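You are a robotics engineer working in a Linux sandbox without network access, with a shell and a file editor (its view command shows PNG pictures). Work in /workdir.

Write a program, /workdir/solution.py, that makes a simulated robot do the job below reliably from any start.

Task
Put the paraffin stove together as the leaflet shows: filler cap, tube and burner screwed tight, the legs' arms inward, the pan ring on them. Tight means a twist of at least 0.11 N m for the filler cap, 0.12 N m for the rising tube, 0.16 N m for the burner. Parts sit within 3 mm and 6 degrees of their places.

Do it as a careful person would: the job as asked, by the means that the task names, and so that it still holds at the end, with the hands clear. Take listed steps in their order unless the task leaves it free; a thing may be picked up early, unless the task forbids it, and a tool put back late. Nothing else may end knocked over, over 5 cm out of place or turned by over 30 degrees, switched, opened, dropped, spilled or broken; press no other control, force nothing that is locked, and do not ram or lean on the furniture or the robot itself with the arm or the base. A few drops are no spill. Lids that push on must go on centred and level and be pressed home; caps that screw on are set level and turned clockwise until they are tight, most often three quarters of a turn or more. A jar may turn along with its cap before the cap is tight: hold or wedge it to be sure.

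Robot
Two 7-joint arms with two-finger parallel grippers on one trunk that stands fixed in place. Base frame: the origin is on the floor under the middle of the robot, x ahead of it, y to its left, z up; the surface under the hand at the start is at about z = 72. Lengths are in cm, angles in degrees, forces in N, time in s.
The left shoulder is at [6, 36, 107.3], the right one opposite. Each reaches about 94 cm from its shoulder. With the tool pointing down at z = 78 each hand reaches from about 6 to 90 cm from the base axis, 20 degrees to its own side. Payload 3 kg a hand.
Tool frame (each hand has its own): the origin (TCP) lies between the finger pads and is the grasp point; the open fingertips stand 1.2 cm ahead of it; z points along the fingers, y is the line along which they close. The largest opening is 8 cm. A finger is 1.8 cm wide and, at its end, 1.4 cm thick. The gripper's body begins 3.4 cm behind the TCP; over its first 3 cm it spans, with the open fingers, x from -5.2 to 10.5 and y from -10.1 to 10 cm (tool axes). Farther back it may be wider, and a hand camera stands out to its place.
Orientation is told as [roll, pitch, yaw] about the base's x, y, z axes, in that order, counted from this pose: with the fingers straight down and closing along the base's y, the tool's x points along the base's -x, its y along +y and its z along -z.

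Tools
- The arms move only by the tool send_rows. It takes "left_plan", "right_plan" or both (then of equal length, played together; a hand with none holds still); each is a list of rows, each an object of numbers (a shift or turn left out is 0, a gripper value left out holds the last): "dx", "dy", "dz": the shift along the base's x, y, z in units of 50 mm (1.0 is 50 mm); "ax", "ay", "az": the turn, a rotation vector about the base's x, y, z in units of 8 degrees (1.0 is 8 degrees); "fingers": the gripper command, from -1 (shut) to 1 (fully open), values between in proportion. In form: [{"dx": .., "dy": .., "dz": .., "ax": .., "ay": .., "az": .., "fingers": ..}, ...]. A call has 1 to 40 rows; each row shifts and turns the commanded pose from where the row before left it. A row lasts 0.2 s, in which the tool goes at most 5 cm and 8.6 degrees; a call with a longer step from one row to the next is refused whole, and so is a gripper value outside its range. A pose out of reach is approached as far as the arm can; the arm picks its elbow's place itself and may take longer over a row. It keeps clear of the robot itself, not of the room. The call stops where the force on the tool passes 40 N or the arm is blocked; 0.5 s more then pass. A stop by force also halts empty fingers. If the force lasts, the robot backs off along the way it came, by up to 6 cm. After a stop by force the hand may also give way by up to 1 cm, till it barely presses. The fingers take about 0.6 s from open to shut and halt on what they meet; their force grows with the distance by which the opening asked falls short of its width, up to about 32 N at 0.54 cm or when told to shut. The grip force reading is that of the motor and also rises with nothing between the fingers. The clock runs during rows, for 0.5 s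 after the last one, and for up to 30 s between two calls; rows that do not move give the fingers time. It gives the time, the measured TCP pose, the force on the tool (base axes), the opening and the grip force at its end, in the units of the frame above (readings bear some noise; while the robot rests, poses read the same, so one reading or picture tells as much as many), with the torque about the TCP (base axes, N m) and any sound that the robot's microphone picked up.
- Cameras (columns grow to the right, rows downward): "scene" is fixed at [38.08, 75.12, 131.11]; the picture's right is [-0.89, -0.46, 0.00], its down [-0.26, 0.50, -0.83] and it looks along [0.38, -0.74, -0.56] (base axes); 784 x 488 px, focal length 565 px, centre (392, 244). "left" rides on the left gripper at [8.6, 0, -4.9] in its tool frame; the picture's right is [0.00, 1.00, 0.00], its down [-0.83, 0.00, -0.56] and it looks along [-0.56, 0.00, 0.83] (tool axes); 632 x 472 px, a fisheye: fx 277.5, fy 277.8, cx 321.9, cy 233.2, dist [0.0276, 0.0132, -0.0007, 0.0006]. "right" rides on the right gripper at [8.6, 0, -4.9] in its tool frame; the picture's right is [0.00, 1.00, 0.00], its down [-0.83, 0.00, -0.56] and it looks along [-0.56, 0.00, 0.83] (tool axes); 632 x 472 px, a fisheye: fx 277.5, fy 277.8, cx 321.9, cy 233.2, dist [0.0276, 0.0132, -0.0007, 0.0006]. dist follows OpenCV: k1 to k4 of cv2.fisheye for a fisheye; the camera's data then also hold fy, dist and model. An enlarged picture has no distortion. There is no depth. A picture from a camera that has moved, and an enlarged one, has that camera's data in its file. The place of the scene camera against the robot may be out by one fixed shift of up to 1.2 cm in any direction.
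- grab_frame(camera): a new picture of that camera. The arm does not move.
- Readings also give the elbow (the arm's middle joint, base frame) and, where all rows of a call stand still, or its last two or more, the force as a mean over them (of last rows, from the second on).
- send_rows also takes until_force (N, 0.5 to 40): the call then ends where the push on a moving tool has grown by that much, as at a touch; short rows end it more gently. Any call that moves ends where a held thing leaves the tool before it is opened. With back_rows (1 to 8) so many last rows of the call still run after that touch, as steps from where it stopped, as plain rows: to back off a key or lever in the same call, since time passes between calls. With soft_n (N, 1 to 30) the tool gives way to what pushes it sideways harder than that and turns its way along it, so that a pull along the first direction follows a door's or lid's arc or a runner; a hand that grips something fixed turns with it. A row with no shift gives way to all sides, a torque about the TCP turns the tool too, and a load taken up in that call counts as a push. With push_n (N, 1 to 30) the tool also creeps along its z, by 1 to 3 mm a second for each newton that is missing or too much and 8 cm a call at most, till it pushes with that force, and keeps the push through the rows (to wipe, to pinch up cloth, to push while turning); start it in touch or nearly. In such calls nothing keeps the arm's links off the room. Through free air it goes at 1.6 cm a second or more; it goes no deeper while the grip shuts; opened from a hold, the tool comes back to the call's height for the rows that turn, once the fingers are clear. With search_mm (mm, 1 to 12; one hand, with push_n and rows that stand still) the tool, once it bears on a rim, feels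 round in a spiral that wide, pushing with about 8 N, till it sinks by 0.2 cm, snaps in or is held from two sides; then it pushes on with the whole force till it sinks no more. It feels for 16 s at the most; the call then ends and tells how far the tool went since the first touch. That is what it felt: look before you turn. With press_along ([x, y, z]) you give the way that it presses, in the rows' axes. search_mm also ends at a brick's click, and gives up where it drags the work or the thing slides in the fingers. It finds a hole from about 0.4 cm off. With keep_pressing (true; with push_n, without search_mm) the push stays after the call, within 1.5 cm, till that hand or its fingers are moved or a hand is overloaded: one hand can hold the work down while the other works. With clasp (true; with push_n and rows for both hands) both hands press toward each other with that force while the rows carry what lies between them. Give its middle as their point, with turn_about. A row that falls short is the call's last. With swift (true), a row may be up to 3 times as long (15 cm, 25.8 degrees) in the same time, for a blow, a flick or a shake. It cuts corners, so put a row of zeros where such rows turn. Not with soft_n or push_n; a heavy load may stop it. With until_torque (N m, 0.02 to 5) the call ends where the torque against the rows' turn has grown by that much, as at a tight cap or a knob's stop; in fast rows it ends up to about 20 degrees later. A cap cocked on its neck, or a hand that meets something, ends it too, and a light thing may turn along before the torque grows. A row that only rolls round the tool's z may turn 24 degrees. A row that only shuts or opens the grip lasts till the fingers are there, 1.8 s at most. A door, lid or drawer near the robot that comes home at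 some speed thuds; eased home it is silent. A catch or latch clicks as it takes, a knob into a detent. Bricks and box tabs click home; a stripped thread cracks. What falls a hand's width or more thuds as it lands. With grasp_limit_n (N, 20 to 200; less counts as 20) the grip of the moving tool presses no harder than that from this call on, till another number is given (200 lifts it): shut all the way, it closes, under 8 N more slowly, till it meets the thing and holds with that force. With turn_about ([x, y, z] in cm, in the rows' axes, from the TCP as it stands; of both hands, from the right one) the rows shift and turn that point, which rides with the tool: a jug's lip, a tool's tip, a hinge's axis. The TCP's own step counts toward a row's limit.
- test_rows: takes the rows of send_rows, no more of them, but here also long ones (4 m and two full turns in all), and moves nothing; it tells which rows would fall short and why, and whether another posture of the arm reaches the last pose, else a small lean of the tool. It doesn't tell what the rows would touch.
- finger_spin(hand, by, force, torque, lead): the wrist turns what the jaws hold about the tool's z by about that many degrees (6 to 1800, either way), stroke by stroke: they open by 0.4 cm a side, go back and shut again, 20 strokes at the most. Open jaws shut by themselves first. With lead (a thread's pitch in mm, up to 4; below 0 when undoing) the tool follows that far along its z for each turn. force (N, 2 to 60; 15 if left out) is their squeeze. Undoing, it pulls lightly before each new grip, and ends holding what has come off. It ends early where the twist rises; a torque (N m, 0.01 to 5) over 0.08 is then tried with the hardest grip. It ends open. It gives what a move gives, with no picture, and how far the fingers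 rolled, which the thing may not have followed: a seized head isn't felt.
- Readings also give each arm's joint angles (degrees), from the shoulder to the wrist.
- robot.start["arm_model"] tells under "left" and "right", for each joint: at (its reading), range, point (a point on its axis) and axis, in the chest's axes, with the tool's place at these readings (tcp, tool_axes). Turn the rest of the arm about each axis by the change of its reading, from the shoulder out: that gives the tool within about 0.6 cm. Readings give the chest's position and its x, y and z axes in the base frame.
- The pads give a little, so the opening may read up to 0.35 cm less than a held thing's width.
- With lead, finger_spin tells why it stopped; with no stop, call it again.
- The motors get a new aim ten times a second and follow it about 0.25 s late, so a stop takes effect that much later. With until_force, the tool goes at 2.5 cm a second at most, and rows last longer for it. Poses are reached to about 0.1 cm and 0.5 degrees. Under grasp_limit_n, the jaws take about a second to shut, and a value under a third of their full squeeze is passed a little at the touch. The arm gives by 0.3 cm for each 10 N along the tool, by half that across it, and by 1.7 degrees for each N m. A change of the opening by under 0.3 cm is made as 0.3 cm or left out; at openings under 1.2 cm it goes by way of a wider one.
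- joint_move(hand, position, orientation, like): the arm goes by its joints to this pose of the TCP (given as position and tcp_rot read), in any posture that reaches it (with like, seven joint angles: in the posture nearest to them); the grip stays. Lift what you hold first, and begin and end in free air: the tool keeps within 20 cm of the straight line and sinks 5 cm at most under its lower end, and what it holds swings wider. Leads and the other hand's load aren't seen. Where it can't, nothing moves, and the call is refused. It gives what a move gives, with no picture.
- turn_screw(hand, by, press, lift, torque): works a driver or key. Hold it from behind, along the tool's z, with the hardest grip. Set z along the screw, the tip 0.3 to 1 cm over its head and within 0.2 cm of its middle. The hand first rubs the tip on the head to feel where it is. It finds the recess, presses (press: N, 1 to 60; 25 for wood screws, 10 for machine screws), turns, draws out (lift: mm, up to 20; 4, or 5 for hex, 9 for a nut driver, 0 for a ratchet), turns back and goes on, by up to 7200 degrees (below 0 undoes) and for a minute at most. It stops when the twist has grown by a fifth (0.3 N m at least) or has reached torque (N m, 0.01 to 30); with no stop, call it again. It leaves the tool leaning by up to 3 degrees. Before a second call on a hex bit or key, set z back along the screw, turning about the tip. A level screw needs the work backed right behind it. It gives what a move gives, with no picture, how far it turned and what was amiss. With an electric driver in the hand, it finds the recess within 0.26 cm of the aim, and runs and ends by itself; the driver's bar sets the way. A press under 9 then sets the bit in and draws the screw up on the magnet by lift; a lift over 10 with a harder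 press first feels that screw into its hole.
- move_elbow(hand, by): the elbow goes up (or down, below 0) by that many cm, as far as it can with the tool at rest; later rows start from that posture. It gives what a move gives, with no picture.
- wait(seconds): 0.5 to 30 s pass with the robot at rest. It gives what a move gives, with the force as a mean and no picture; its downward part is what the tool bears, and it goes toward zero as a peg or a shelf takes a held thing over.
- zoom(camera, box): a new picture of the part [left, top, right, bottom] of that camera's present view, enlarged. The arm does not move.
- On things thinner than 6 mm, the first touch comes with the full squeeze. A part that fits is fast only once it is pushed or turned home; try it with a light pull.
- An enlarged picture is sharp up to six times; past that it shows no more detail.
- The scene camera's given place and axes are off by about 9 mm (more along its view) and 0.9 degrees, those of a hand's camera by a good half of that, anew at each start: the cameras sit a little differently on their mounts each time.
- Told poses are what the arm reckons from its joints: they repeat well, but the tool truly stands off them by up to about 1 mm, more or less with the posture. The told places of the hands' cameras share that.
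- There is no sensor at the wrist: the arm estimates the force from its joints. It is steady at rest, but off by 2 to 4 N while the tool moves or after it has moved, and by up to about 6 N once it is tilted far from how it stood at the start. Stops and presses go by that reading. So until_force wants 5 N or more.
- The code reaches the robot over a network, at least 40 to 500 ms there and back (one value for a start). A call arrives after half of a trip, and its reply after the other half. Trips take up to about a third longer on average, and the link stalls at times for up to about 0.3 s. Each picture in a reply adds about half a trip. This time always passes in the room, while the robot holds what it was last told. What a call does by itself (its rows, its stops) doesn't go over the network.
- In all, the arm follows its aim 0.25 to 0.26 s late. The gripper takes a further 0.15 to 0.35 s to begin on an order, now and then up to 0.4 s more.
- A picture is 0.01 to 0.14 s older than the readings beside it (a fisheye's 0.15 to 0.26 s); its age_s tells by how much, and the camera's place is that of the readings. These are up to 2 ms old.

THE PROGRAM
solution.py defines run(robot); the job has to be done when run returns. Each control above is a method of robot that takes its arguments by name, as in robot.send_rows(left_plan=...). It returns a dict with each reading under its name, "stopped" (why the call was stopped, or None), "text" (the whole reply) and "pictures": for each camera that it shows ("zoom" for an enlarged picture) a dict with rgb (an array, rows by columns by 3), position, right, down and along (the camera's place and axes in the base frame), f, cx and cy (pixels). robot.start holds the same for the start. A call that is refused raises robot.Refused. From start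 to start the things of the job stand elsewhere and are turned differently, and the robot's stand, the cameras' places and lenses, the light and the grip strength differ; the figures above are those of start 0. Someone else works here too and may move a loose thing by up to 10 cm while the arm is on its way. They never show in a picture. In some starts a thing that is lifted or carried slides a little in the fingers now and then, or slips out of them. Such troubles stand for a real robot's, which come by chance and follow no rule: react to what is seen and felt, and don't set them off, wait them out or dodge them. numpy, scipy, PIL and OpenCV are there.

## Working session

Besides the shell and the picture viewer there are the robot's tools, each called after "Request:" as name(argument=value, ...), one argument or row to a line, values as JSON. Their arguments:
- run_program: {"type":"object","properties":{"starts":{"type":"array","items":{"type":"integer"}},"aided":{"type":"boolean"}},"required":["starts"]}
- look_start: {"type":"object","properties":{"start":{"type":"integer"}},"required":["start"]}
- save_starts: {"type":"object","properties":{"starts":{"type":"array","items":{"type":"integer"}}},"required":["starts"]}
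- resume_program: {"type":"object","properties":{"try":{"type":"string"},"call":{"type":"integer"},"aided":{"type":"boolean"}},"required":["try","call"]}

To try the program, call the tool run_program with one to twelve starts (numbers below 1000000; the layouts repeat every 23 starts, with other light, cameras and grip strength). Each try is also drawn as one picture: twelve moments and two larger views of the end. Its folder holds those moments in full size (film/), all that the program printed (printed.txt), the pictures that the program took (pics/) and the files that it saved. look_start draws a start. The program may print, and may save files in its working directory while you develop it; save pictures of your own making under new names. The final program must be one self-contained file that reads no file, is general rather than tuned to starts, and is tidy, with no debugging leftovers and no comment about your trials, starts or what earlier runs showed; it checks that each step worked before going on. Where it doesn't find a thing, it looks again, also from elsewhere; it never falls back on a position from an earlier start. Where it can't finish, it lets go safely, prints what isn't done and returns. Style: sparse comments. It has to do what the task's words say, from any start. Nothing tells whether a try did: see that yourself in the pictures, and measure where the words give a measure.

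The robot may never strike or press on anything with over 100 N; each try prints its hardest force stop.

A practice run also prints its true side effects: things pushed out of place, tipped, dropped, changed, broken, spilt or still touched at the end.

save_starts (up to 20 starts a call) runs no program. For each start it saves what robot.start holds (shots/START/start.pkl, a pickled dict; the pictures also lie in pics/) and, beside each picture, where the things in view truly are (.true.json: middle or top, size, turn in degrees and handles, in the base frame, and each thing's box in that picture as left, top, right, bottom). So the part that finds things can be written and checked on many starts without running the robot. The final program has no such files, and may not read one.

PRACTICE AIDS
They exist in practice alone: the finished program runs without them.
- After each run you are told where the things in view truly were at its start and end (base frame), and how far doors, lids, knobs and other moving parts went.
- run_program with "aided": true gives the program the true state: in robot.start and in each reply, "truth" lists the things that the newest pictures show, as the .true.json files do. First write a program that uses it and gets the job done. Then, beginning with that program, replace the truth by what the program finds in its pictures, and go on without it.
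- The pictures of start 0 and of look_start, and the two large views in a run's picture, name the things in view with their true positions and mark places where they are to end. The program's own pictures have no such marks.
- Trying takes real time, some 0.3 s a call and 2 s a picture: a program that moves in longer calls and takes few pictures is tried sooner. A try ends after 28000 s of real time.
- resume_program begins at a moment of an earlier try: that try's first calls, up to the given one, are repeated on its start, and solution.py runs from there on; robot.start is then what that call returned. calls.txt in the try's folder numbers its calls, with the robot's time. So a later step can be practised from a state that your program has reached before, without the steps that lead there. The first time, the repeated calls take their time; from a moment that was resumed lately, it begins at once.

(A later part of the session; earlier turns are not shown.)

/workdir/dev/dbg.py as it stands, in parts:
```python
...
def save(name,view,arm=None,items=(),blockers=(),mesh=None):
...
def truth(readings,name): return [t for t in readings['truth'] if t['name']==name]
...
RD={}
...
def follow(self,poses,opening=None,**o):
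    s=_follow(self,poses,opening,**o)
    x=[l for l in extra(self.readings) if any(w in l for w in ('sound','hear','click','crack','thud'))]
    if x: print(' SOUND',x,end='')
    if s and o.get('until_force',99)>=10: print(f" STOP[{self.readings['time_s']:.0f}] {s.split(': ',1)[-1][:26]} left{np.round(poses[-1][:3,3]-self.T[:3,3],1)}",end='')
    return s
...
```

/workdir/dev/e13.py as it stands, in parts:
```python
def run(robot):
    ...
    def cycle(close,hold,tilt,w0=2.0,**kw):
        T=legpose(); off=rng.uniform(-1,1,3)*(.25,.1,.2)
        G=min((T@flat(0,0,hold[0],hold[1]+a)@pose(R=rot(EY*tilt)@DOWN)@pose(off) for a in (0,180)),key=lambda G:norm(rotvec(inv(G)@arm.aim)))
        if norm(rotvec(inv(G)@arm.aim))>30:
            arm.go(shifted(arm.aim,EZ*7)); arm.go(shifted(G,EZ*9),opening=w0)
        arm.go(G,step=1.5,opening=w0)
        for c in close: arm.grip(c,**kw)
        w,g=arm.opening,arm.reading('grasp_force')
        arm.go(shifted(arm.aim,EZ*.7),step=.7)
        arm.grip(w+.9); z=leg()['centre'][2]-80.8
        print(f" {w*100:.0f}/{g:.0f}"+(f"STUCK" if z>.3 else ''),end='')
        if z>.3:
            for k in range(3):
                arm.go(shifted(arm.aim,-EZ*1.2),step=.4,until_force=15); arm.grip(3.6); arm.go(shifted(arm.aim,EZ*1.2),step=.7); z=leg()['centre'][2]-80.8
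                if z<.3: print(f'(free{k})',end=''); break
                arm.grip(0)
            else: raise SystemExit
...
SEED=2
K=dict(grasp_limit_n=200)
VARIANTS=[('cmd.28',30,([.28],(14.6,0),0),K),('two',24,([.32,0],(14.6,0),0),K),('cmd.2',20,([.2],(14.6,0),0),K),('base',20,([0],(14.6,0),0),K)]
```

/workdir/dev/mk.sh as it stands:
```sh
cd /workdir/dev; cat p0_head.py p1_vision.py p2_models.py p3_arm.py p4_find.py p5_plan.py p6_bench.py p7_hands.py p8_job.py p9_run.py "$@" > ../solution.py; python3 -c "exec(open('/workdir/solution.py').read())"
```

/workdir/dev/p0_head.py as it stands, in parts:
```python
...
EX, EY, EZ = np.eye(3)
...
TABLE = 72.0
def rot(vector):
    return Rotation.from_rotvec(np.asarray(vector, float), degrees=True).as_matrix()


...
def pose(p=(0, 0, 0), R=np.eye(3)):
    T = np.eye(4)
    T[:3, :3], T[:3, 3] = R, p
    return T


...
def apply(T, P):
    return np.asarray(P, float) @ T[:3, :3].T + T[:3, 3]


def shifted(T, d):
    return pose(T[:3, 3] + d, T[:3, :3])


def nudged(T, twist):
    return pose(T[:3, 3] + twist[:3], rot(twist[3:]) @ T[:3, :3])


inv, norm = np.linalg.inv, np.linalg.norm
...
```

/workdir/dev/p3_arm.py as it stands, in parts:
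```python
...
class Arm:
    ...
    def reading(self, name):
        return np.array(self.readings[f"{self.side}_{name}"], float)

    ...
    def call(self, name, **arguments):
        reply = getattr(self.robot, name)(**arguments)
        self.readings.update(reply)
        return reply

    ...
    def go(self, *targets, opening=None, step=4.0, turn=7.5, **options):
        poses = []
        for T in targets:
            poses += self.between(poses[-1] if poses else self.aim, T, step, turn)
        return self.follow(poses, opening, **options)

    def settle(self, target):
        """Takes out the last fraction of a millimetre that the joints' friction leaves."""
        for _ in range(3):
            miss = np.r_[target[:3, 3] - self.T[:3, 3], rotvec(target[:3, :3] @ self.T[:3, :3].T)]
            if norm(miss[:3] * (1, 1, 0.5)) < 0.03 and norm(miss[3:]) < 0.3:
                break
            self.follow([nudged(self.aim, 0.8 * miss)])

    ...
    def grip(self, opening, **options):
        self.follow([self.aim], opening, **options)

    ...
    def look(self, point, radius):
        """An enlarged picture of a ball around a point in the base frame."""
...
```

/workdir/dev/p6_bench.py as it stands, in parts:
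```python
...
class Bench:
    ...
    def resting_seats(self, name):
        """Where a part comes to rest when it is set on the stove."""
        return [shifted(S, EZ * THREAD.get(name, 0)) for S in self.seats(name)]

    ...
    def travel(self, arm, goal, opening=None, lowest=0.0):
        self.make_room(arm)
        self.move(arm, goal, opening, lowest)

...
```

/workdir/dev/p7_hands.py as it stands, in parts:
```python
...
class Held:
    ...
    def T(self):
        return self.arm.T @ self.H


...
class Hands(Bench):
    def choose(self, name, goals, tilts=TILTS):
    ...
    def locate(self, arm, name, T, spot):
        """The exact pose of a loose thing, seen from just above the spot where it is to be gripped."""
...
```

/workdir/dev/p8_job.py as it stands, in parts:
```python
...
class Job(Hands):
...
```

Request:
resume_program(
  try="024_start8",
  call=664,
  aided=true,
)

```text
start 8: the program ran to its end; ended at 1511 s after 598 calls; force stops 0; side effects: none; picture: runs/032_start8/film.png
truly, at the start (base frame, cm): stove tank middle [76.7, 5.7, 76.0], turned -112.0 degrees; stove leg middle [73.5, -8.1, 80.8], turned -89.0 degrees; stove leg middle [79.0, -7.9, 80.8], turned -89.0 degrees; stove leg middle [84.5, -7.8, 80.8], turned -89.0 degrees; pan ring middle [65.9, -24.6, 72.4], turned 57.0 degrees; spirit cup middle [61.6, -3.1, 72.6], turned -62.0 degrees; inner burner cap middle [78.5, 24.3, 72.6], turned -53.0 degrees; outer burner cap middle [62.0, 39.1, 72.9], turned -30.0 degrees; filler cap middle [78.8, 18.6, 72.7], turned 19.0 degrees; rising tube middle [81.8, 44.1, 73.1], turned -54.0 degrees; burner middle [61.6, 16.1, 74.0], turned -98.0 degrees; leg holder middle [79.3, -9.4, 73.8], turned -89.0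 degrees
truly, at the end (base frame, cm): stove tank middle [68.6, 6.9, 76.0], turned 170.0 degrees; stove leg middle [68.5, 2.3, 82.0], turned -100.0 degrees; stove leg middle [78.9, -7.2, 80.7], turned -86.0 degrees; stove leg middle [83.8, -6.9, 80.7], turned -87.0 degrees; pan ring middle [65.9, -24.6, 72.4], turned 57.0 degrees; spirit cup middle [69.4, 7.6, 83.0], turned -80.0 degrees; outer burner cap middle [69.4, 7.6, 86.8], turned -60.0 degrees; filler cap middle [70.2, 11.9, 79.9], turned -3.0 degrees; rising tube middle [69.4, 7.6, 81.4], turned -19.0 degrees; burner middle [69.4, 7.6, 84.7], turned -137.0 degrees; leg holder middle [78.9, -9.1, 73.8], turned -86.0 degrees; leaflet middle [105.8, 2.9, 85.3], turned -106.0 degrees

cmd.28 39/22 39/22 39/22 39/22 39/22 39/22 39/22 39/22 39/22 39/22 39/22 39/22 39/22 39/22 39/22 39/22 39/22 39/22 39/22 39/22 39/22 39/22 39/22 39/22 39/22 39/22 39/22 39/23 39/22 39/22
two 39/43 39/44 39/44 39/44 39/44 39/44 39/44 39/44 39/44 39/44 39/44 39/44 39/44 39/44 39/44 39/44 39/44 39/44 39/44 39/44 39/44 39/44 39/44 39/44
cmd.2 39/22 36/22 36/22 39/22 39/22 39/22 39/22STUCK STOP[1330] the force on the tool chan left[-0.  -0.  -1.2](free1) 39/22 39/22 39/23 39/22 39/22 39/22 39/22 39/22 39/22 36/22 39/22 39/22 39/22
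base 39/44 39/44 39/44 39/44 39/44 39/44 39/44 39/44 39/44 39/44 39/44 39/44 39/44 39/44 39/44 39/44 39/43 39/44 36/44 39/44
```

```bash
cd /workdir/dev && python3 - <<'EOF'
s=open('e13.py').read()
s=s[:s.index('SEED=2')]+"""SEED=3
K=dict(grasp_limit_n=200)
VARIANTS=[('two',30,([.35,0],(14.6,0),0),K),('two10',10,([.35,0],(14.6,0),10),K),('two26',10,([.35,0],(14.6,0),26),K),('base',24,([0],(14.6,0),0),K)]
"""
s=s.replace("arm.go(G,step=1.5,opening=w0)","w0=rng.uniform(1.7,2.3)\n        if rng.random()<.5: arm.grip(3.0)\n        arm.go(G,step=1.5,opening=w0)")
s=s.replace("""print(f" {w*100:.0f}/{g:.0f}\"""","""print(f" {w*100:.0f}\"""")
open('e13.py','w').write(s)
EOF
sh mk.sh dbg.py e11.py e13.py
```

```text
(no output)
```

Request:
resume_program(
  try="024_start8",
  call=664,
  aided=true,
)

```text
start 8: the program ran to its end; ended at 1462 s after 529 calls; force stops 0; side effects: none; picture: runs/033_start8/film.png
truly, at the start (base frame, cm): stove tank middle [76.7, 5.7, 76.0], turned -112.0 degrees; stove leg middle [73.5, -8.1, 80.8], turned -89.0 degrees; stove leg middle [79.0, -7.9, 80.8], turned -89.0 degrees; stove leg middle [84.5, -7.8, 80.8], turned -89.0 degrees; pan ring middle [65.9, -24.6, 72.4], turned 57.0 degrees; spirit cup middle [61.6, -3.1, 72.6], turned -62.0 degrees; inner burner cap middle [78.5, 24.3, 72.6], turned -53.0 degrees; outer burner cap middle [62.0, 39.1, 72.9], turned -30.0 degrees; filler cap middle [78.8, 18.6, 72.7], turned 19.0 degrees; rising tube middle [81.8, 44.1, 73.1], turned -54.0 degrees; burner middle [61.6, 16.1, 74.0], turned -98.0 degrees; leg holder middle [79.3, -9.4, 73.8], turned -89.0 degrees
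truly, at the end (base frame, cm): stove tank middle [68.6, 6.9, 76.0], turned 170.0 degrees; stove leg middle [68.5, 2.3, 82.0], turned -100.0 degrees; stove leg middle [78.8, -7.2, 80.7], turned -89.0 degrees; stove leg middle [83.8, -7.2, 80.7], turned -90.0 degrees; pan ring middle [65.9, -24.6, 72.4], turned 57.0 degrees; spirit cup middle [69.4, 7.6, 83.0], turned -80.0 degrees; outer burner cap middle [69.4, 7.6, 86.8], turned -60.0 degrees; filler cap middle [70.2, 11.9, 79.9], turned -3.0 degrees; rising tube middle [69.4, 7.6, 81.4], turned -19.0 degrees; burner middle [69.4, 7.6, 84.7], turned -137.0 degrees; leg holder middle [78.8, -9.1, 73.8], turned -90.0 degrees; leaflet middle [105.8, 2.9, 85.3], turned -106.0 degrees

two 36 36 STOP[958] the held thing left the to left[ 0.  0. -0.] 36STUCK(free0) 39 39 39 39 39 39 39 39 39 39 39 39 39 39 39 39 39 39 39 39 39 39 39 39 39 39 39
two10 39 39 39 36 39 39 39 39 39 39
two26 39 36 34 39 31 0 0 0 0 39
base 39 39 39 39 39 39 39 39 39 39 39 39 39 39 39 39 39 39 39 39 39 39 39 39
```

```bash
cd /workdir/dev && cat > e13.py <<'EOF'
def run(robot):
    R=dict(robot.start); arm=Arm(robot,'right',R); RD['r']=R
    P=arm.aim.copy()
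    def cycle(off,close=0):
        G=P@pose(off[:3],rot(off[3:]))
        if norm(arm.aim-G)>.01: arm.go(G,step=.5); arm.settle(G)
        arm.grip(close,grasp_limit_n=200)
        w,g=arm.opening,arm.reading('grasp_force')
        print(f" {w*100:.0f}",end='')
        arm.grip(2.0)
    Z=(0,0,0,0,0,0)
    for off in (Z,(0,0,0,0,10,0),Z,(0,0,0,0,-10,0),Z,(0,0,0,0,18,0),(0,0,0,0,-18,0),Z,(0,0,.5,0,0,0),(0,0,1,0,0,0),(0,0,1.6,0,0,0),Z,(0,0,-.5,0,0,0),(0,0,-1,0,0,0),Z,(.3,0,0,0,0,0),(-.3,0,0,0,0,0),Z,(0,0,0,0,0,3),(0,0,0,0,0,-3),Z,(0,.15,0,0,0,0),(0,-.15,0,0,0,0),Z):
        print('\n'+str(off).replace(' ','') if off!=Z else '  Z',end='')
        for i in range(2): cycle(off)
EOF
sh mk.sh dbg.py e11.py e13.py
```

```text
(no output)
```

Request:
resume_program(
  try="024_start8",
  call=664,
  aided=true,
)

```text
start 8: the program ran to its end; ended at 1192 s after 261 calls; force stops 0; side effects: ps leg is still touched; picture: runs/034_start8/film.png
truly, at the start (base frame, cm): stove tank middle [76.7, 5.7, 76.0], turned -112.0 degrees; stove leg middle [73.5, -8.1, 80.8], turned -89.0 degrees; stove leg middle [79.0, -7.9, 80.8], turned -89.0 degrees; stove leg middle [84.5, -7.8, 80.8], turned -89.0 degrees; pan ring middle [65.9, -24.6, 72.4], turned 57.0 degrees; spirit cup middle [61.6, -3.1, 72.6], turned -62.0 degrees; inner burner cap middle [78.5, 24.3, 72.6], turned -53.0 degrees; outer burner cap middle [62.0, 39.1, 72.9], turned -30.0 degrees; filler cap middle [78.8, 18.6, 72.7], turned 19.0 degrees; rising tube middle [81.8, 44.1, 73.1], turned -54.0 degrees; burner middle [61.6, 16.1, 74.0], turned -98.0 degrees; leg holder middle [79.3, -9.4, 73.8], turned -89.0 degrees
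truly, at the end (base frame, cm): stove tank middle [68.6, 6.9, 76.0], turned 170.0 degrees; stove leg middle [68.5, 2.3, 82.0], turned -100.0 degrees; stove leg middle [79.2, -7.2, 80.7], turned -86.0 degrees; stove leg middle [84.1, -6.9, 80.7], turned -87.0 degrees; pan ring middle [65.9, -24.6, 72.4], turned 57.0 degrees; spirit cup middle [69.4, 7.6, 83.0], turned -80.0 degrees; outer burner cap middle [69.4, 7.6, 86.8], turned -60.0 degrees; filler cap middle [70.2, 11.9, 79.9], turned -3.0 degrees; rising tube middle [69.4, 7.6, 81.4], turned -19.0 degrees; burner middle [69.4, 7.6, 84.7], turned -137.0 degrees; leg holder middle [79.2, -9.0, 73.8], turned -87.0 degrees; leaflet middle [105.8, 2.9, 85.3], turned -106.0 degrees
  Z 36 36
(0,0,0,0,10,0) 36 36  Z 34 34
(0,0,0,0,-10,0) 36 36  Z 34 34
(0,0,0,0,18,0) 34 31
(0,0,0,0,-18,0) 34 34  Z 34 34
(0,0,0.5,0,0,0) 34 34
(0,0,1,0,0,0) 34 34
(0,0,1.6,0,0,0) 34 34  Z 34 34
(0,0,-0.5,0,0,0) 34 34
(0,0,-1,0,0,0) 34 34  Z 34 34
(0.3,0,0,0,0,0) 0 0
(-0.3,0,0,0,0,0) 34 34  Z 34 34
(0,0,0,0,0,3) 34 34
(0,0,0,0,0,-3) 34 34  Z 34 34
(0,0.15,0,0,0,0) 34 34
(0,-0.15,0,0,0,0) 34 34  Z 34 34
```

```bash
cd /workdir/dev && cat > e13.py <<'EOF'
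def run(robot):
    R=dict(robot.start); arm=Arm(robot,'right',R); RD['r']=R
    P=arm.aim.copy()
    def leg():
        v=arm.look(arm.T[:3,3],2.5); RD['k']=RD.get('k',0)+1; Image.fromarray(v.rgb).save(f"p{RD['k']:02d}.png")
        t=min(truth(R,'stove leg'),key=lambda t:norm(t['centre']-(P[:3,3]-EZ*6.6))); return f"{t['centre'][0]},{t['centre'][1]},t{t['tilt']}"
    def cycle(off,close=0):
        G=P@pose(off[:3],rot(off[3:]))
        if norm(arm.aim-G)>.01: arm.go(G,step=.5); arm.settle(G)
        arm.grip(close,grasp_limit_n=200)
        w=arm.opening; a=leg()
        arm.grip(0.8); w2=arm.opening
        arm.grip(2.0)
        print(f" {w*100:.0f}>{w2*100:.0f} [{a} {leg()}]",end='')
        return w>.375
    Z=(0,0,0,0,0,0)
    print(leg())
    for off in OFFS:
        print('\n'+str(off).replace(' ',''),end='')
        if not cycle(off): break
OFFS=((0,0,0,0,10,0),(0,0,0,0,-10,0),(0,0,0,0,18,0),(0,0,0,0,-18,0),(0,0,1.6,0,0,0),(0,0,.8,0,0,0),(0,0,-.6,0,0,0),(.3,0,0,0,0,0),(-.3,0,0,0,0,0),(0,0,0,0,0,0),(0,0,0,0,0,0))
EOF
sh mk.sh dbg.py e11.py e13.py
```

```text
(no output)
```

Request:
resume_program(
  try="024_start8",
  call=664,
  aided=true,
)

```text
start 8: the program ran to its end; ended at 948 s after 10 calls; force stops 0; side effects: none; picture: runs/035_start8/film.png
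truly, at the start (base frame, cm): stove tank middle [76.7, 5.7, 76.0], turned -112.0 degrees; stove leg middle [73.5, -8.1, 80.8], turned -89.0 degrees; stove leg middle [79.0, -7.9, 80.8], turned -89.0 degrees; stove leg middle [84.5, -7.8, 80.8], turned -89.0 degrees; pan ring middle [65.9, -24.6, 72.4], turned 57.0 degrees; spirit cup middle [61.6, -3.1, 72.6], turned -62.0 degrees; inner burner cap middle [78.5, 24.3, 72.6], turned -53.0 degrees; outer burner cap middle [62.0, 39.1, 72.9], turned -30.0 degrees; filler cap middle [78.8, 18.6, 72.7], turned 19.0 degrees; rising tube middle [81.8, 44.1, 73.1], turned -54.0 degrees; burner middle [61.6, 16.1, 74.0], turned -98.0 degrees; leg holder middle [79.3, -9.4, 73.8], turned -89.0 degrees
truly, at the end (base frame, cm): stove tank middle [68.6, 6.9, 76.0], turned 170.0 degrees; stove leg middle [68.5, 2.3, 82.0], turned -100.0 degrees; stove leg middle [79.0, -7.9, 80.8], turned -89.0 degrees; stove leg middle [84.5, -7.8, 80.8], turned -89.0 degrees; pan ring middle [65.9, -24.6, 72.4], turned 57.0 degrees; spirit cup middle [69.4, 7.6, 83.0], turned -80.0 degrees; outer burner cap middle [69.4, 7.6, 86.8], turned -60.0 degrees; filler cap middle [70.2, 11.9, 79.9], turned -3.0 degrees; rising tube middle [69.4, 7.6, 81.4], turned -19.0 degrees; burner middle [69.4, 7.6, 84.7], turned -137.0 degrees; leg holder middle [79.3, -9.4, 73.8], turned -89.0 degrees; leaflet middle [105.8, 2.9, 85.3], turned -106.0 degrees
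79.0,-7.9,t2

(0,0,0,0,10,0) 36>76 [79.0,-7.9,t2 79.0,-7.9,t2]
```

```bash
cd /workdir/dev && cat > e13.py <<'EOF'
def run(robot):
    R=dict(robot.start); arm=Arm(robot,'right',R); RD['r']=R
    P=arm.aim.copy()
    def st(tag):
        v=arm.look(arm.T[:3,3]-EZ*3,8); Image.fromarray(v.rgb).save(tag+'.png')
        t=min(truth(R,'stove leg'),key=lambda t:norm(t['centre']-(P[:3,3]-EZ*6.6)))
        print(tag,arm.opening,arm.reading('force'),arm.reading('ft_torque'),t['centre'],t['tilt'],[(k['centre'],k['yaw'],k['tilt']) for k in truth(R,'stove tank')],arm.T[2,3].round(2))
    st('a')
    arm.go(shifted(arm.aim,-EZ*.35)); st('pressed')
    for o in (1.3,2.0,2.8,3.6):
        arm.grip(o); st(f'open{o}')
    arm.go(shifted(arm.aim,EZ*2),step=.7); st('up')
EOF
sh mk.sh dbg.py e11.py e13.py
```

```text
(no output)
```

Request:
resume_program(
  try="024_start8",
  call=677,
  aided=true,
)

```text
start 8: the program ran to its end; ended at 976 s after 14 calls; force stops 0; side effects: ps leg is still touched; picture: runs/036_start8/film.png
truly, at the start (base frame, cm): stove tank middle [76.7, 5.7, 76.0], turned -112.0 degrees; stove leg middle [73.5, -8.1, 80.8], turned -89.0 degrees; stove leg middle [79.0, -7.9, 80.8], turned -89.0 degrees; stove leg middle [84.5, -7.8, 80.8], turned -89.0 degrees; pan ring middle [65.9, -24.6, 72.4], turned 57.0 degrees; spirit cup middle [61.6, -3.1, 72.6], turned -62.0 degrees; inner burner cap middle [78.5, 24.3, 72.6], turned -53.0 degrees; outer burner cap middle [62.0, 39.1, 72.9], turned -30.0 degrees; filler cap middle [78.8, 18.6, 72.7], turned 19.0 degrees; rising tube middle [81.8, 44.1, 73.1], turned -54.0 degrees; burner middle [61.6, 16.1, 74.0], turned -98.0 degrees; leg holder middle [79.3, -9.4, 73.8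], turned -89.0 degrees
truly, at the end (base frame, cm): stove tank middle [67.9, 6.1, 76.0], turned 172.0 degrees; stove leg middle [67.7, 1.4, 82.0], turned -98.0 degrees; stove leg middle [64.2, 10.1, 83.4], turned 140.0 degrees; stove leg middle [84.4, -7.7, 80.8], turned -89.0 degrees; pan ring middle [65.9, -24.6, 72.4], turned 57.0 degrees; spirit cup middle [68.6, 6.9, 83.0], turned -78.0 degrees; outer burner cap middle [68.7, 6.8, 86.8], turned -58.0 degrees; filler cap middle [69.2, 11.1, 79.9], turned -1.0 degrees; rising tube middle [68.6, 6.9, 81.4], turned -16.0 degrees; burner middle [68.6, 6.9, 84.7], turned -134.0 degrees; leg holder middle [79.3, -9.3, 73.8], turned -89.0 degrees; leaflet middle [105.8, 2.9, 85.3], turned -106.0 degrees
a 0.36 [-0.8 -2.   3.2] [-0.05  0.28 -0.02] [65.2, 11.2, 82.0] 1 [([68.6, 6.9, 76.0], 170.0, 0)] 88.64
pressed 0.36 [-2.3 -3.1  9.5] [-0.16  0.39  0.  ] [65.2, 11.2, 82.0] 1 [([68.6, 6.9, 76.0], 170.0, 0)] 88.64
open1.3 1.26 [-0.2 -1.3 -0.3] [-0.01  0.18  0.02] [65.1, 11.1, 82.0] 2 [([68.6, 6.9, 76.0], 170.0, 0)] 88.63
open2.0 1.96 [-0.2 -1.1  0.5] [-0.02  0.21 -0.03] [64.8, 10.7, 82.0] 1 [([68.4, 6.7, 76.0], 171.0, 0)] 88.64
open2.8 2.77 [-0.2 -0.8  0.1] [0.   0.18 0.02] [64.5, 10.5, 82.0] 1 [([68.2, 6.4, 76.0], 171.0, 0)] 88.64
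open3.6 3.56 [-0.3 -1.   0.3] [0.01 0.17 0.07] [64.3, 10.2, 82.0] 1 [([67.9, 6.2, 76.0], 172.0, 0)] 88.64
up 3.56 [-0.6 -0.8 -0.4] [-0.12 -0.1  -0.1 ] [64.2, 10.1, 83.4] 1 [([67.9, 6.1, 76.0], 172.0, 0)] 90.03
```

```bash
cd /workdir/dev && python3 - <<'EOF'
s=open('e13.py').read()
s=s[:s.index("    st('a')")]+"""    st('a')
    arm.follow([arm.aim]*3,push_n=15); st('pressed')
    arm.follow([arm.aim]*4,2.8,push_n=15); st('open')
    A=arm.aim.copy()
    arm.follow([nudged(A,np.r_[0,0,0,0,0,a]) for a in (4,8,12,8,4,0,-4,-8,-12,-8,-4,0)],push_n=15); st('twist')
    arm.go(shifted(arm.aim,EZ*2),step=.7); st('up')
"""
open('e13.py','w').write(s)
EOF
sh mk.sh dbg.py e11.py e13.py
```

```text
(no output)
```

Request:
resume_program(
  try="024_start8",
  call=677,
  aided=true,
)

```text
start 8: the program ran to its end; ended at 974 s after 10 calls; force stops 0; side effects: ps leg is still touched; picture: runs/037_start8/film.png
truly, at the start (base frame, cm): stove tank middle [76.7, 5.7, 76.0], turned -112.0 degrees; stove leg middle [73.5, -8.1, 80.8], turned -89.0 degrees; stove leg middle [79.0, -7.9, 80.8], turned -89.0 degrees; stove leg middle [84.5, -7.8, 80.8], turned -89.0 degrees; pan ring middle [65.9, -24.6, 72.4], turned 57.0 degrees; spirit cup middle [61.6, -3.1, 72.6], turned -62.0 degrees; inner burner cap middle [78.5, 24.3, 72.6], turned -53.0 degrees; outer burner cap middle [62.0, 39.1, 72.9], turned -30.0 degrees; filler cap middle [78.8, 18.6, 72.7], turned 19.0 degrees; rising tube middle [81.8, 44.1, 73.1], turned -54.0 degrees; burner middle [61.6, 16.1, 74.0], turned -98.0 degrees; leg holder middle [79.3, -9.4, 73.8], turned -89.0 degrees
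truly, at the end (base frame, cm): stove tank middle [67.4, 5.8, 76.0], turned 166.0 degrees; stove leg middle [66.7, 1.2, 82.0], turned -104.0 degrees; stove leg middle [64.4, 10.3, 83.0], turned 140.0 degrees; stove leg middle [84.4, -7.7, 80.8], turned -89.0 degrees; pan ring middle [65.9, -24.6, 72.4], turned 57.0 degrees; spirit cup middle [68.2, 6.4, 83.0], turned -84.0 degrees; outer burner cap middle [68.2, 6.4, 86.8], turned -64.0 degrees; filler cap middle [69.3, 10.6, 79.9], turned -7.0 degrees; rising tube middle [68.2, 6.4, 81.4], turned -23.0 degrees; burner middle [68.2, 6.4, 84.7], turned -141.0 degrees; leg holder middle [79.3, -9.3, 73.8], turned -89.0 degrees; leaflet middle [105.8, 2.9, 85.3], turned -106.0 degrees
a 0.36 [-0.8 -2.   3.2] [-0.05  0.28 -0.02] [65.2, 11.2, 82.0] 1 [([68.6, 6.9, 76.0], 170.0, 0)] 88.64
pressed 0.36 [-3.2 -4.  14.3] [-0.26  0.52 -0.03] [65.3, 11.3, 82.0] 1 [([68.6, 6.9, 76.0], 170.0, 0)] 88.64
open 2.74 [ 0.7  1.8 15.1] [-0.02  0.49  0.12] [64.8, 10.8, 82.0] 3 [([68.5, 6.9, 76.1], 170.0, 2)] 88.64
twist 2.77 [-1.2 -0.2 15.5] [-0.29  0.51 -0.26] [64.5, 10.4, 82.0] 1 [([67.5, 5.8, 76.0], 165.0, 0)] 88.66
up 2.77 [-0.1 -1.  -0.8] [-0.02  0.27 -0.1 ] [64.4, 10.3, 83.0] 1 [([67.4, 5.8, 76.0], 166.0, 0)] 89.65
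```

```bash
cd /workdir/dev && cat > e13.py <<'EOF'
def run(robot):
    R=dict(robot.start); arm=Arm(robot,'right',R); RD['r']=R
    P=arm.aim.copy()
    def leg():
        v=arm.look(arm.T[:3,3],2.5); RD['k']=RD.get('k',0)+1; Image.fromarray(v.rgb).save(f"p{RD['k']:02d}.png")
        t=min(truth(R,'stove leg'),key=lambda t:norm(t['centre']-(P[:3,3]-EZ*6.6))); return f"{t['centre'][0]},{t['centre'][1]},t{t['tilt']}"
    def cycle(off,close=0):
        G=P@pose(off[:3],rot(off[3:]))
        if norm(arm.aim-G)>.01: arm.go(G,step=.5); arm.settle(G)
        arm.grip(close,grasp_limit_n=200)
        w=arm.opening; leg()
        arm.grip(0.8); w2=arm.opening
        arm.grip(2.0); s=leg()
        print(f" {w*100:.0f}>{w2*100:.0f} [{s}]",end='')
        return w2>.6 and not s.endswith(('t4','t5'))
    for off in OFFS:
        print('\n'+str(off).replace(' ',''),end='')
        if not cycle(off): break
OFFS=((0,0,1.4,0,0,0),(0,0,1.4,0,10,0),(0,0,1.4,0,-10,0),(0,0,1.4,0,0,0),(0,0,0,0,18,0),(0,0,0,0,-18,0),(0,0,.8,0,0,0),(0,0,-.6,0,0,0),(0,0,-1.2,0,0,0),(.3,0,0,0,0,0),(-.3,0,0,0,0,0),(0,.15,0,0,0,0),(0,-.15,0,0,0,0),(0,0,0,0,0,2),(0,0,0,0,0,-2),(0,0,0,1,0,0),(0,0,0,-1,0,0),(0,0,0,0,0,0),(0,0,0,0,0,0))
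EOF
sh mk.sh dbg.py e11.py e13.py
```

```text
(no output)
```

Request:
resume_program(
  try="024_start8",
  call=664,
  aided=true,
)

```text
start 8: the program ran to its end; ended at 1036 s after 108 calls; force stops 0; side effects: none; picture: runs/038_start8/film.png
truly, at the start (base frame, cm): stove tank middle [76.7, 5.7, 76.0], turned -112.0 degrees; stove leg middle [73.5, -8.1, 80.8], turned -89.0 degrees; stove leg middle [79.0, -7.9, 80.8], turned -89.0 degrees; stove leg middle [84.5, -7.8, 80.8], turned -89.0 degrees; pan ring middle [65.9, -24.6, 72.4], turned 57.0 degrees; spirit cup middle [61.6, -3.1, 72.6], turned -62.0 degrees; inner burner cap middle [78.5, 24.3, 72.6], turned -53.0 degrees; outer burner cap middle [62.0, 39.1, 72.9], turned -30.0 degrees; filler cap middle [78.8, 18.6, 72.7], turned 19.0 degrees; rising tube middle [81.8, 44.1, 73.1], turned -54.0 degrees; burner middle [61.6, 16.1, 74.0], turned -98.0 degrees; leg holder middle [79.3, -9.4, 73.8], turned -89.0 degrees
truly, at the end (base frame, cm): stove tank middle [68.6, 6.9, 76.0], turned 170.0 degrees; stove leg middle [68.5, 2.3, 82.0], turned -100.0 degrees; stove leg middle [78.7, -7.4, 80.8], turned -90.0 degrees; stove leg middle [84.3, -7.5, 80.8], turned -90.0 degrees; pan ring middle [65.9, -24.6, 72.4], turned 57.0 degrees; spirit cup middle [69.4, 7.6, 83.0], turned -80.0 degrees; outer burner cap middle [69.4, 7.6, 86.8], turned -60.0 degrees; filler cap middle [70.2, 11.9, 79.9], turned -3.0 degrees; rising tube middle [69.4, 7.6, 81.4], turned -19.0 degrees; burner middle [69.4, 7.6, 84.7], turned -137.0 degrees; leg holder middle [79.1, -9.0, 73.8], turned -90.0 degrees; leaflet middle [105.8, 2.9, 85.3], turned -106.0 degrees

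(0,0,1.4,0,0,0) 34>70 [79.0,-7.9,t2]
(0,0,1.4,0,10,0) 34>70 [79.0,-7.9,t2]
(0,0,1.4,0,-10,0) 34>70 [79.0,-8.0,t2]
(0,0,1.4,0,0,0) 34>70 [79.0,-8.0,t2]
(0,0,0,0,18,0) 36>76 [78.9,-8.0,t2]
(0,0,0,0,-18,0) 36>76 [78.9,-8.0,t2]
(0,0,0.8,0,0,0) 36>73 [78.9,-8.0,t2]
(0,0,-0.6,0,0,0) 36>73 [78.9,-7.9,t2]
(0,0,-1.2,0,0,0) 34>90 [78.9,-7.9,t2]
(0.3,0,0,0,0,0) 34>90 [79.3,-7.9,t2]
(-0.3,0,0,0,0,0) 31>84 [78.8,-7.5,t3]
(0,0.15,0,0,0,0) 34>90 [78.7,-7.4,t4]
```

```bash
cd /workdir/dev && cat > e13.py <<'EOF'
def legz(T):
    c=apply(T,(-1.45,0,8)); return min(truth(RD['r'],'stove leg'),key=lambda t:norm(t['centre']-c))
def cycle(b,arm,name,grip,close,lift,rest):
    T=b.loose[name]; pick=T@grip
    arm.go(shifted(pick,-5*pick[:3,2]),opening=2.0,step=2)
    if rest: arm.call('wait',seconds=rest)
    T,s=b.locate(arm,name,T,pick[:3,3]); b.loose[name]=T; pick=T@grip
    arm.go(pick,step=1.0); arm.settle(pick)
    arm.grip(0,grasp_limit_n=200); probe=arm.opening; arm.grip(2.0)
    arm.grip(close); w=arm.opening
    arm.go(shifted(arm.aim,T[:3,2]*lift),step=.7); w2=arm.opening
    arm.grip(1.4); arm.look(arm.T[:3,3],3); up=legz(T)['centre'][2]-80.8
    print(f" {probe*100:.0f}:{w*100:.0f}/{w2*100:.0f}"+(f"STUCK" if up>.25 else ''),end='')
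    arm.go(shifted(arm.aim,-5*arm.aim[:3,2]),step=2)
    return up<=.25
def run(robot):
    b=Job(robot); name='second leg'; arm=b.arms['right']
    plan=b.choose(name,b.resting_seats(name)); pick=plan.start@plan.grip
    b.travel(arm,shifted(pick,-5*pick[:3,2]),2.0,TABLE+22)
    for n,close,lift,rest in ((6,.3,.5,0),(4,.3,1.5,0),(4,.3,1.5,25),(6,.3,.5,10)):
        print('\n',close,lift,rest,end='')
        for i in range(n):
            if not cycle(b,arm,name,plan.grip,close,lift,rest): return
EOF
sh mk.sh dbg.py e11.py e13.py
```

```text
(no output)
```

Request:
resume_program(
  try="024_start8",
  call=651,
  aided=true,
)

```text
start 8: the program ran to its end; ended at 1062 s after 139 calls; force stops 0; side effects: ps leg is still touched; picture: runs/039_start8/film.png
truly, at the start (base frame, cm): stove tank middle [76.7, 5.7, 76.0], turned -112.0 degrees; stove leg middle [73.5, -8.1, 80.8], turned -89.0 degrees; stove leg middle [79.0, -7.9, 80.8], turned -89.0 degrees; stove leg middle [84.5, -7.8, 80.8], turned -89.0 degrees; pan ring middle [65.9, -24.6, 72.4], turned 57.0 degrees; spirit cup middle [61.6, -3.1, 72.6], turned -62.0 degrees; inner burner cap middle [78.5, 24.3, 72.6], turned -53.0 degrees; outer burner cap middle [62.0, 39.1, 72.9], turned -30.0 degrees; filler cap middle [78.8, 18.6, 72.7], turned 19.0 degrees; rising tube middle [81.8, 44.1, 73.1], turned -54.0 degrees; burner middle [61.6, 16.1, 74.0], turned -98.0 degrees; leg holder middle [79.3, -9.4, 73.8], turned -89.0 degrees
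truly, at the end (base frame, cm): stove tank middle [68.6, 6.9, 76.0], turned 170.0 degrees; stove leg middle [68.5, 2.3, 82.0], turned -100.0 degrees; stove leg middle [78.6, -7.6, 87.2], turned -89.0 degrees; stove leg middle [84.0, -7.7, 80.8], turned -89.0 degrees; pan ring middle [65.9, -24.6, 72.4], turned 57.0 degrees; spirit cup middle [69.4, 7.6, 83.0], turned -80.0 degrees; outer burner cap middle [69.4, 7.6, 86.8], turned -60.0 degrees; filler cap middle [70.2, 11.9, 79.9], turned -3.0 degrees; rising tube middle [69.4, 7.6, 81.4], turned -19.0 degrees; burner middle [69.4, 7.6, 84.7], turned -137.0 degrees; leg holder middle [79.0, -9.3, 73.8], turned -89.0 degrees; leaflet middle [105.8, 2.9, 85.3], turned -106.0 degrees

 0.3 0.5 0 36:39/39 36:39/39 36:39/39 36:39/39 36:39/39 36:39/39
 0.3 1.5 0 36:39/39 39:39/39 39:39/39 34:36/36STUCK
```

```bash
cd /workdir/dev && cat > e13.py <<'EOF'
def run(robot):
    R=dict(robot.start); arm=Arm(robot,'right',R); RD['r']=R
    P=arm.aim.copy()
    def st(tag):
        v=arm.look(arm.T[:3,3]-EZ*3,8)
        t=min(truth(R,'stove leg'),key=lambda t:norm(t['centre']-(P[:3,3]-EZ*6.6)))
        print(tag,arm.opening,arm.reading('force'),t['centre'],t['tilt'],[(k['centre'][:2],k['tilt']) for k in truth(R,'stove tank')],arm.T[2,3].round(2)); return t['centre'][2]
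    def check(tag):
        st(tag); z=arm.T[2,3]
        for i in range(4):
            if arm.T[2,3]<z+.9: arm.go(shifted(arm.aim,EZ*(z+1-arm.T[2,3])),step=.7)
        if arm.opening<1: arm.grip(1.4)
        if st('  up')<82.4: print('FREE'); raise SystemExit
        arm.go(shifted(arm.aim,-EZ*1.2),step=.3,until_force=6)
    arm.grip(1.4); arm.follow([arm.aim]*10,push_n=30); check('M1')
    arm.grip(0); arm.follow([arm.aim]*10,push_n=30); check('M2')
    A=arm.aim.copy(); y=A[:3,1]
    arm.follow([A]*3+[nudged(A,np.r_[0,0,0,a*y]) for a in (2,4,6,4,2,0,-2,-4,-6,-4,-2,0)],push_n=25); check('M3')
    for i in range(4): arm.grip(3); arm.grip(0)
    check('M4')
    A=arm.aim.copy()
    arm.follow([A]*3+[nudged(A,np.r_[0,0,0,0,0,a]) for a in (5,10,15,10,5,0,-5,-10,-15,-10,-5,0)],push_n=30); check('M5')
    arm.follow([arm.aim]*4+[arm.aim]*6,4.0,push_n=30); check('M6')
EOF
sh mk.sh dbg.py e11.py e13.py
```

```text
(no output)
```

Request:
resume_program(
  try="024_start8",
  call=677,
  aided=true,
)

```text
start 8: the program ran to its end; ended at 1007 s after 38 calls; force stops 0; side effects: none; picture: runs/040_start8/film.png
truly, at the start (base frame, cm): stove tank middle [76.7, 5.7, 76.0], turned -112.0 degrees; stove leg middle [73.5, -8.1, 80.8], turned -89.0 degrees; stove leg middle [79.0, -7.9, 80.8], turned -89.0 degrees; stove leg middle [84.5, -7.8, 80.8], turned -89.0 degrees; pan ring middle [65.9, -24.6, 72.4], turned 57.0 degrees; spirit cup middle [61.6, -3.1, 72.6], turned -62.0 degrees; inner burner cap middle [78.5, 24.3, 72.6], turned -53.0 degrees; outer burner cap middle [62.0, 39.1, 72.9], turned -30.0 degrees; filler cap middle [78.8, 18.6, 72.7], turned 19.0 degrees; rising tube middle [81.8, 44.1, 73.1], turned -54.0 degrees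; burner middle [61.6, 16.1, 74.0], turned -98.0 degrees; leg holder middle [79.3, -9.4, 73.8], turned -89.0 degrees
truly, at the end (base frame, cm): stove tank middle [68.5, 7.0, 76.0], turned 171.0 degrees; stove leg middle [68.4, 2.2, 82.0], turned -99.0 degrees; stove leg middle [65.1, 11.4, 82.0], turned 141.0 degrees; stove leg middle [84.4, -7.7, 80.8], turned -89.0 degrees; pan ring middle [65.9, -24.6, 72.4], turned 57.0 degrees; spirit cup middle [69.2, 7.7, 83.0], turned -79.0 degrees; outer burner cap middle [69.2, 7.7, 86.8], turned -59.0 degrees; filler cap middle [69.9, 12.0, 79.9], turned -2.0 degrees; rising tube middle [69.2, 7.7, 81.4], turned -18.0 degrees; burner middle [69.2, 7.7, 84.7], turned -136.0 degrees; leg holder middle [79.3, -9.3, 73.8], turned -89.0 degrees; leaflet middle [105.8, 2.9, 85.3], turned -106.0 degrees
M1 1.37 [-1.8 -1.7 29.2] [65.1, 11.2, 82.0] 1 [([68.6, 6.9], 0)] 88.64
  up 1.37 [-0.6 -0.5  0.1] [65.0, 11.0, 82.9] 2 [([68.6, 6.9], 0)] 89.6
M2 0.34 [-5.6 -4.2 30.7] [65.3, 11.3, 82.0] 1 [([68.6, 7.0], 0)] 88.65
  up 1.37 [-0.7 -0.7 -0.2] [65.0, 11.1, 82.9] 2 [([68.6, 7.0], 0)] 89.58
M3 1.37 [-1.8  0.1 25.5] [65.2, 11.2, 82.0] 1 [([68.6, 7.0], 0)] 88.62
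  up 1.37 [-1.   0.   0.4] [64.9, 11.0, 82.9] 1 [([68.5, 7.0], 0)] 89.62
M4 0.39 [-3.  -1.   0.9] [65.1, 11.1, 82.0] 2 [([68.5, 7.0], 0)] 88.48
  up 1.4 [-1.7  0.7  0.6] [65.1, 11.4, 82.0] 2 [([68.5, 7.0], 0)] 89.53
FREE
```

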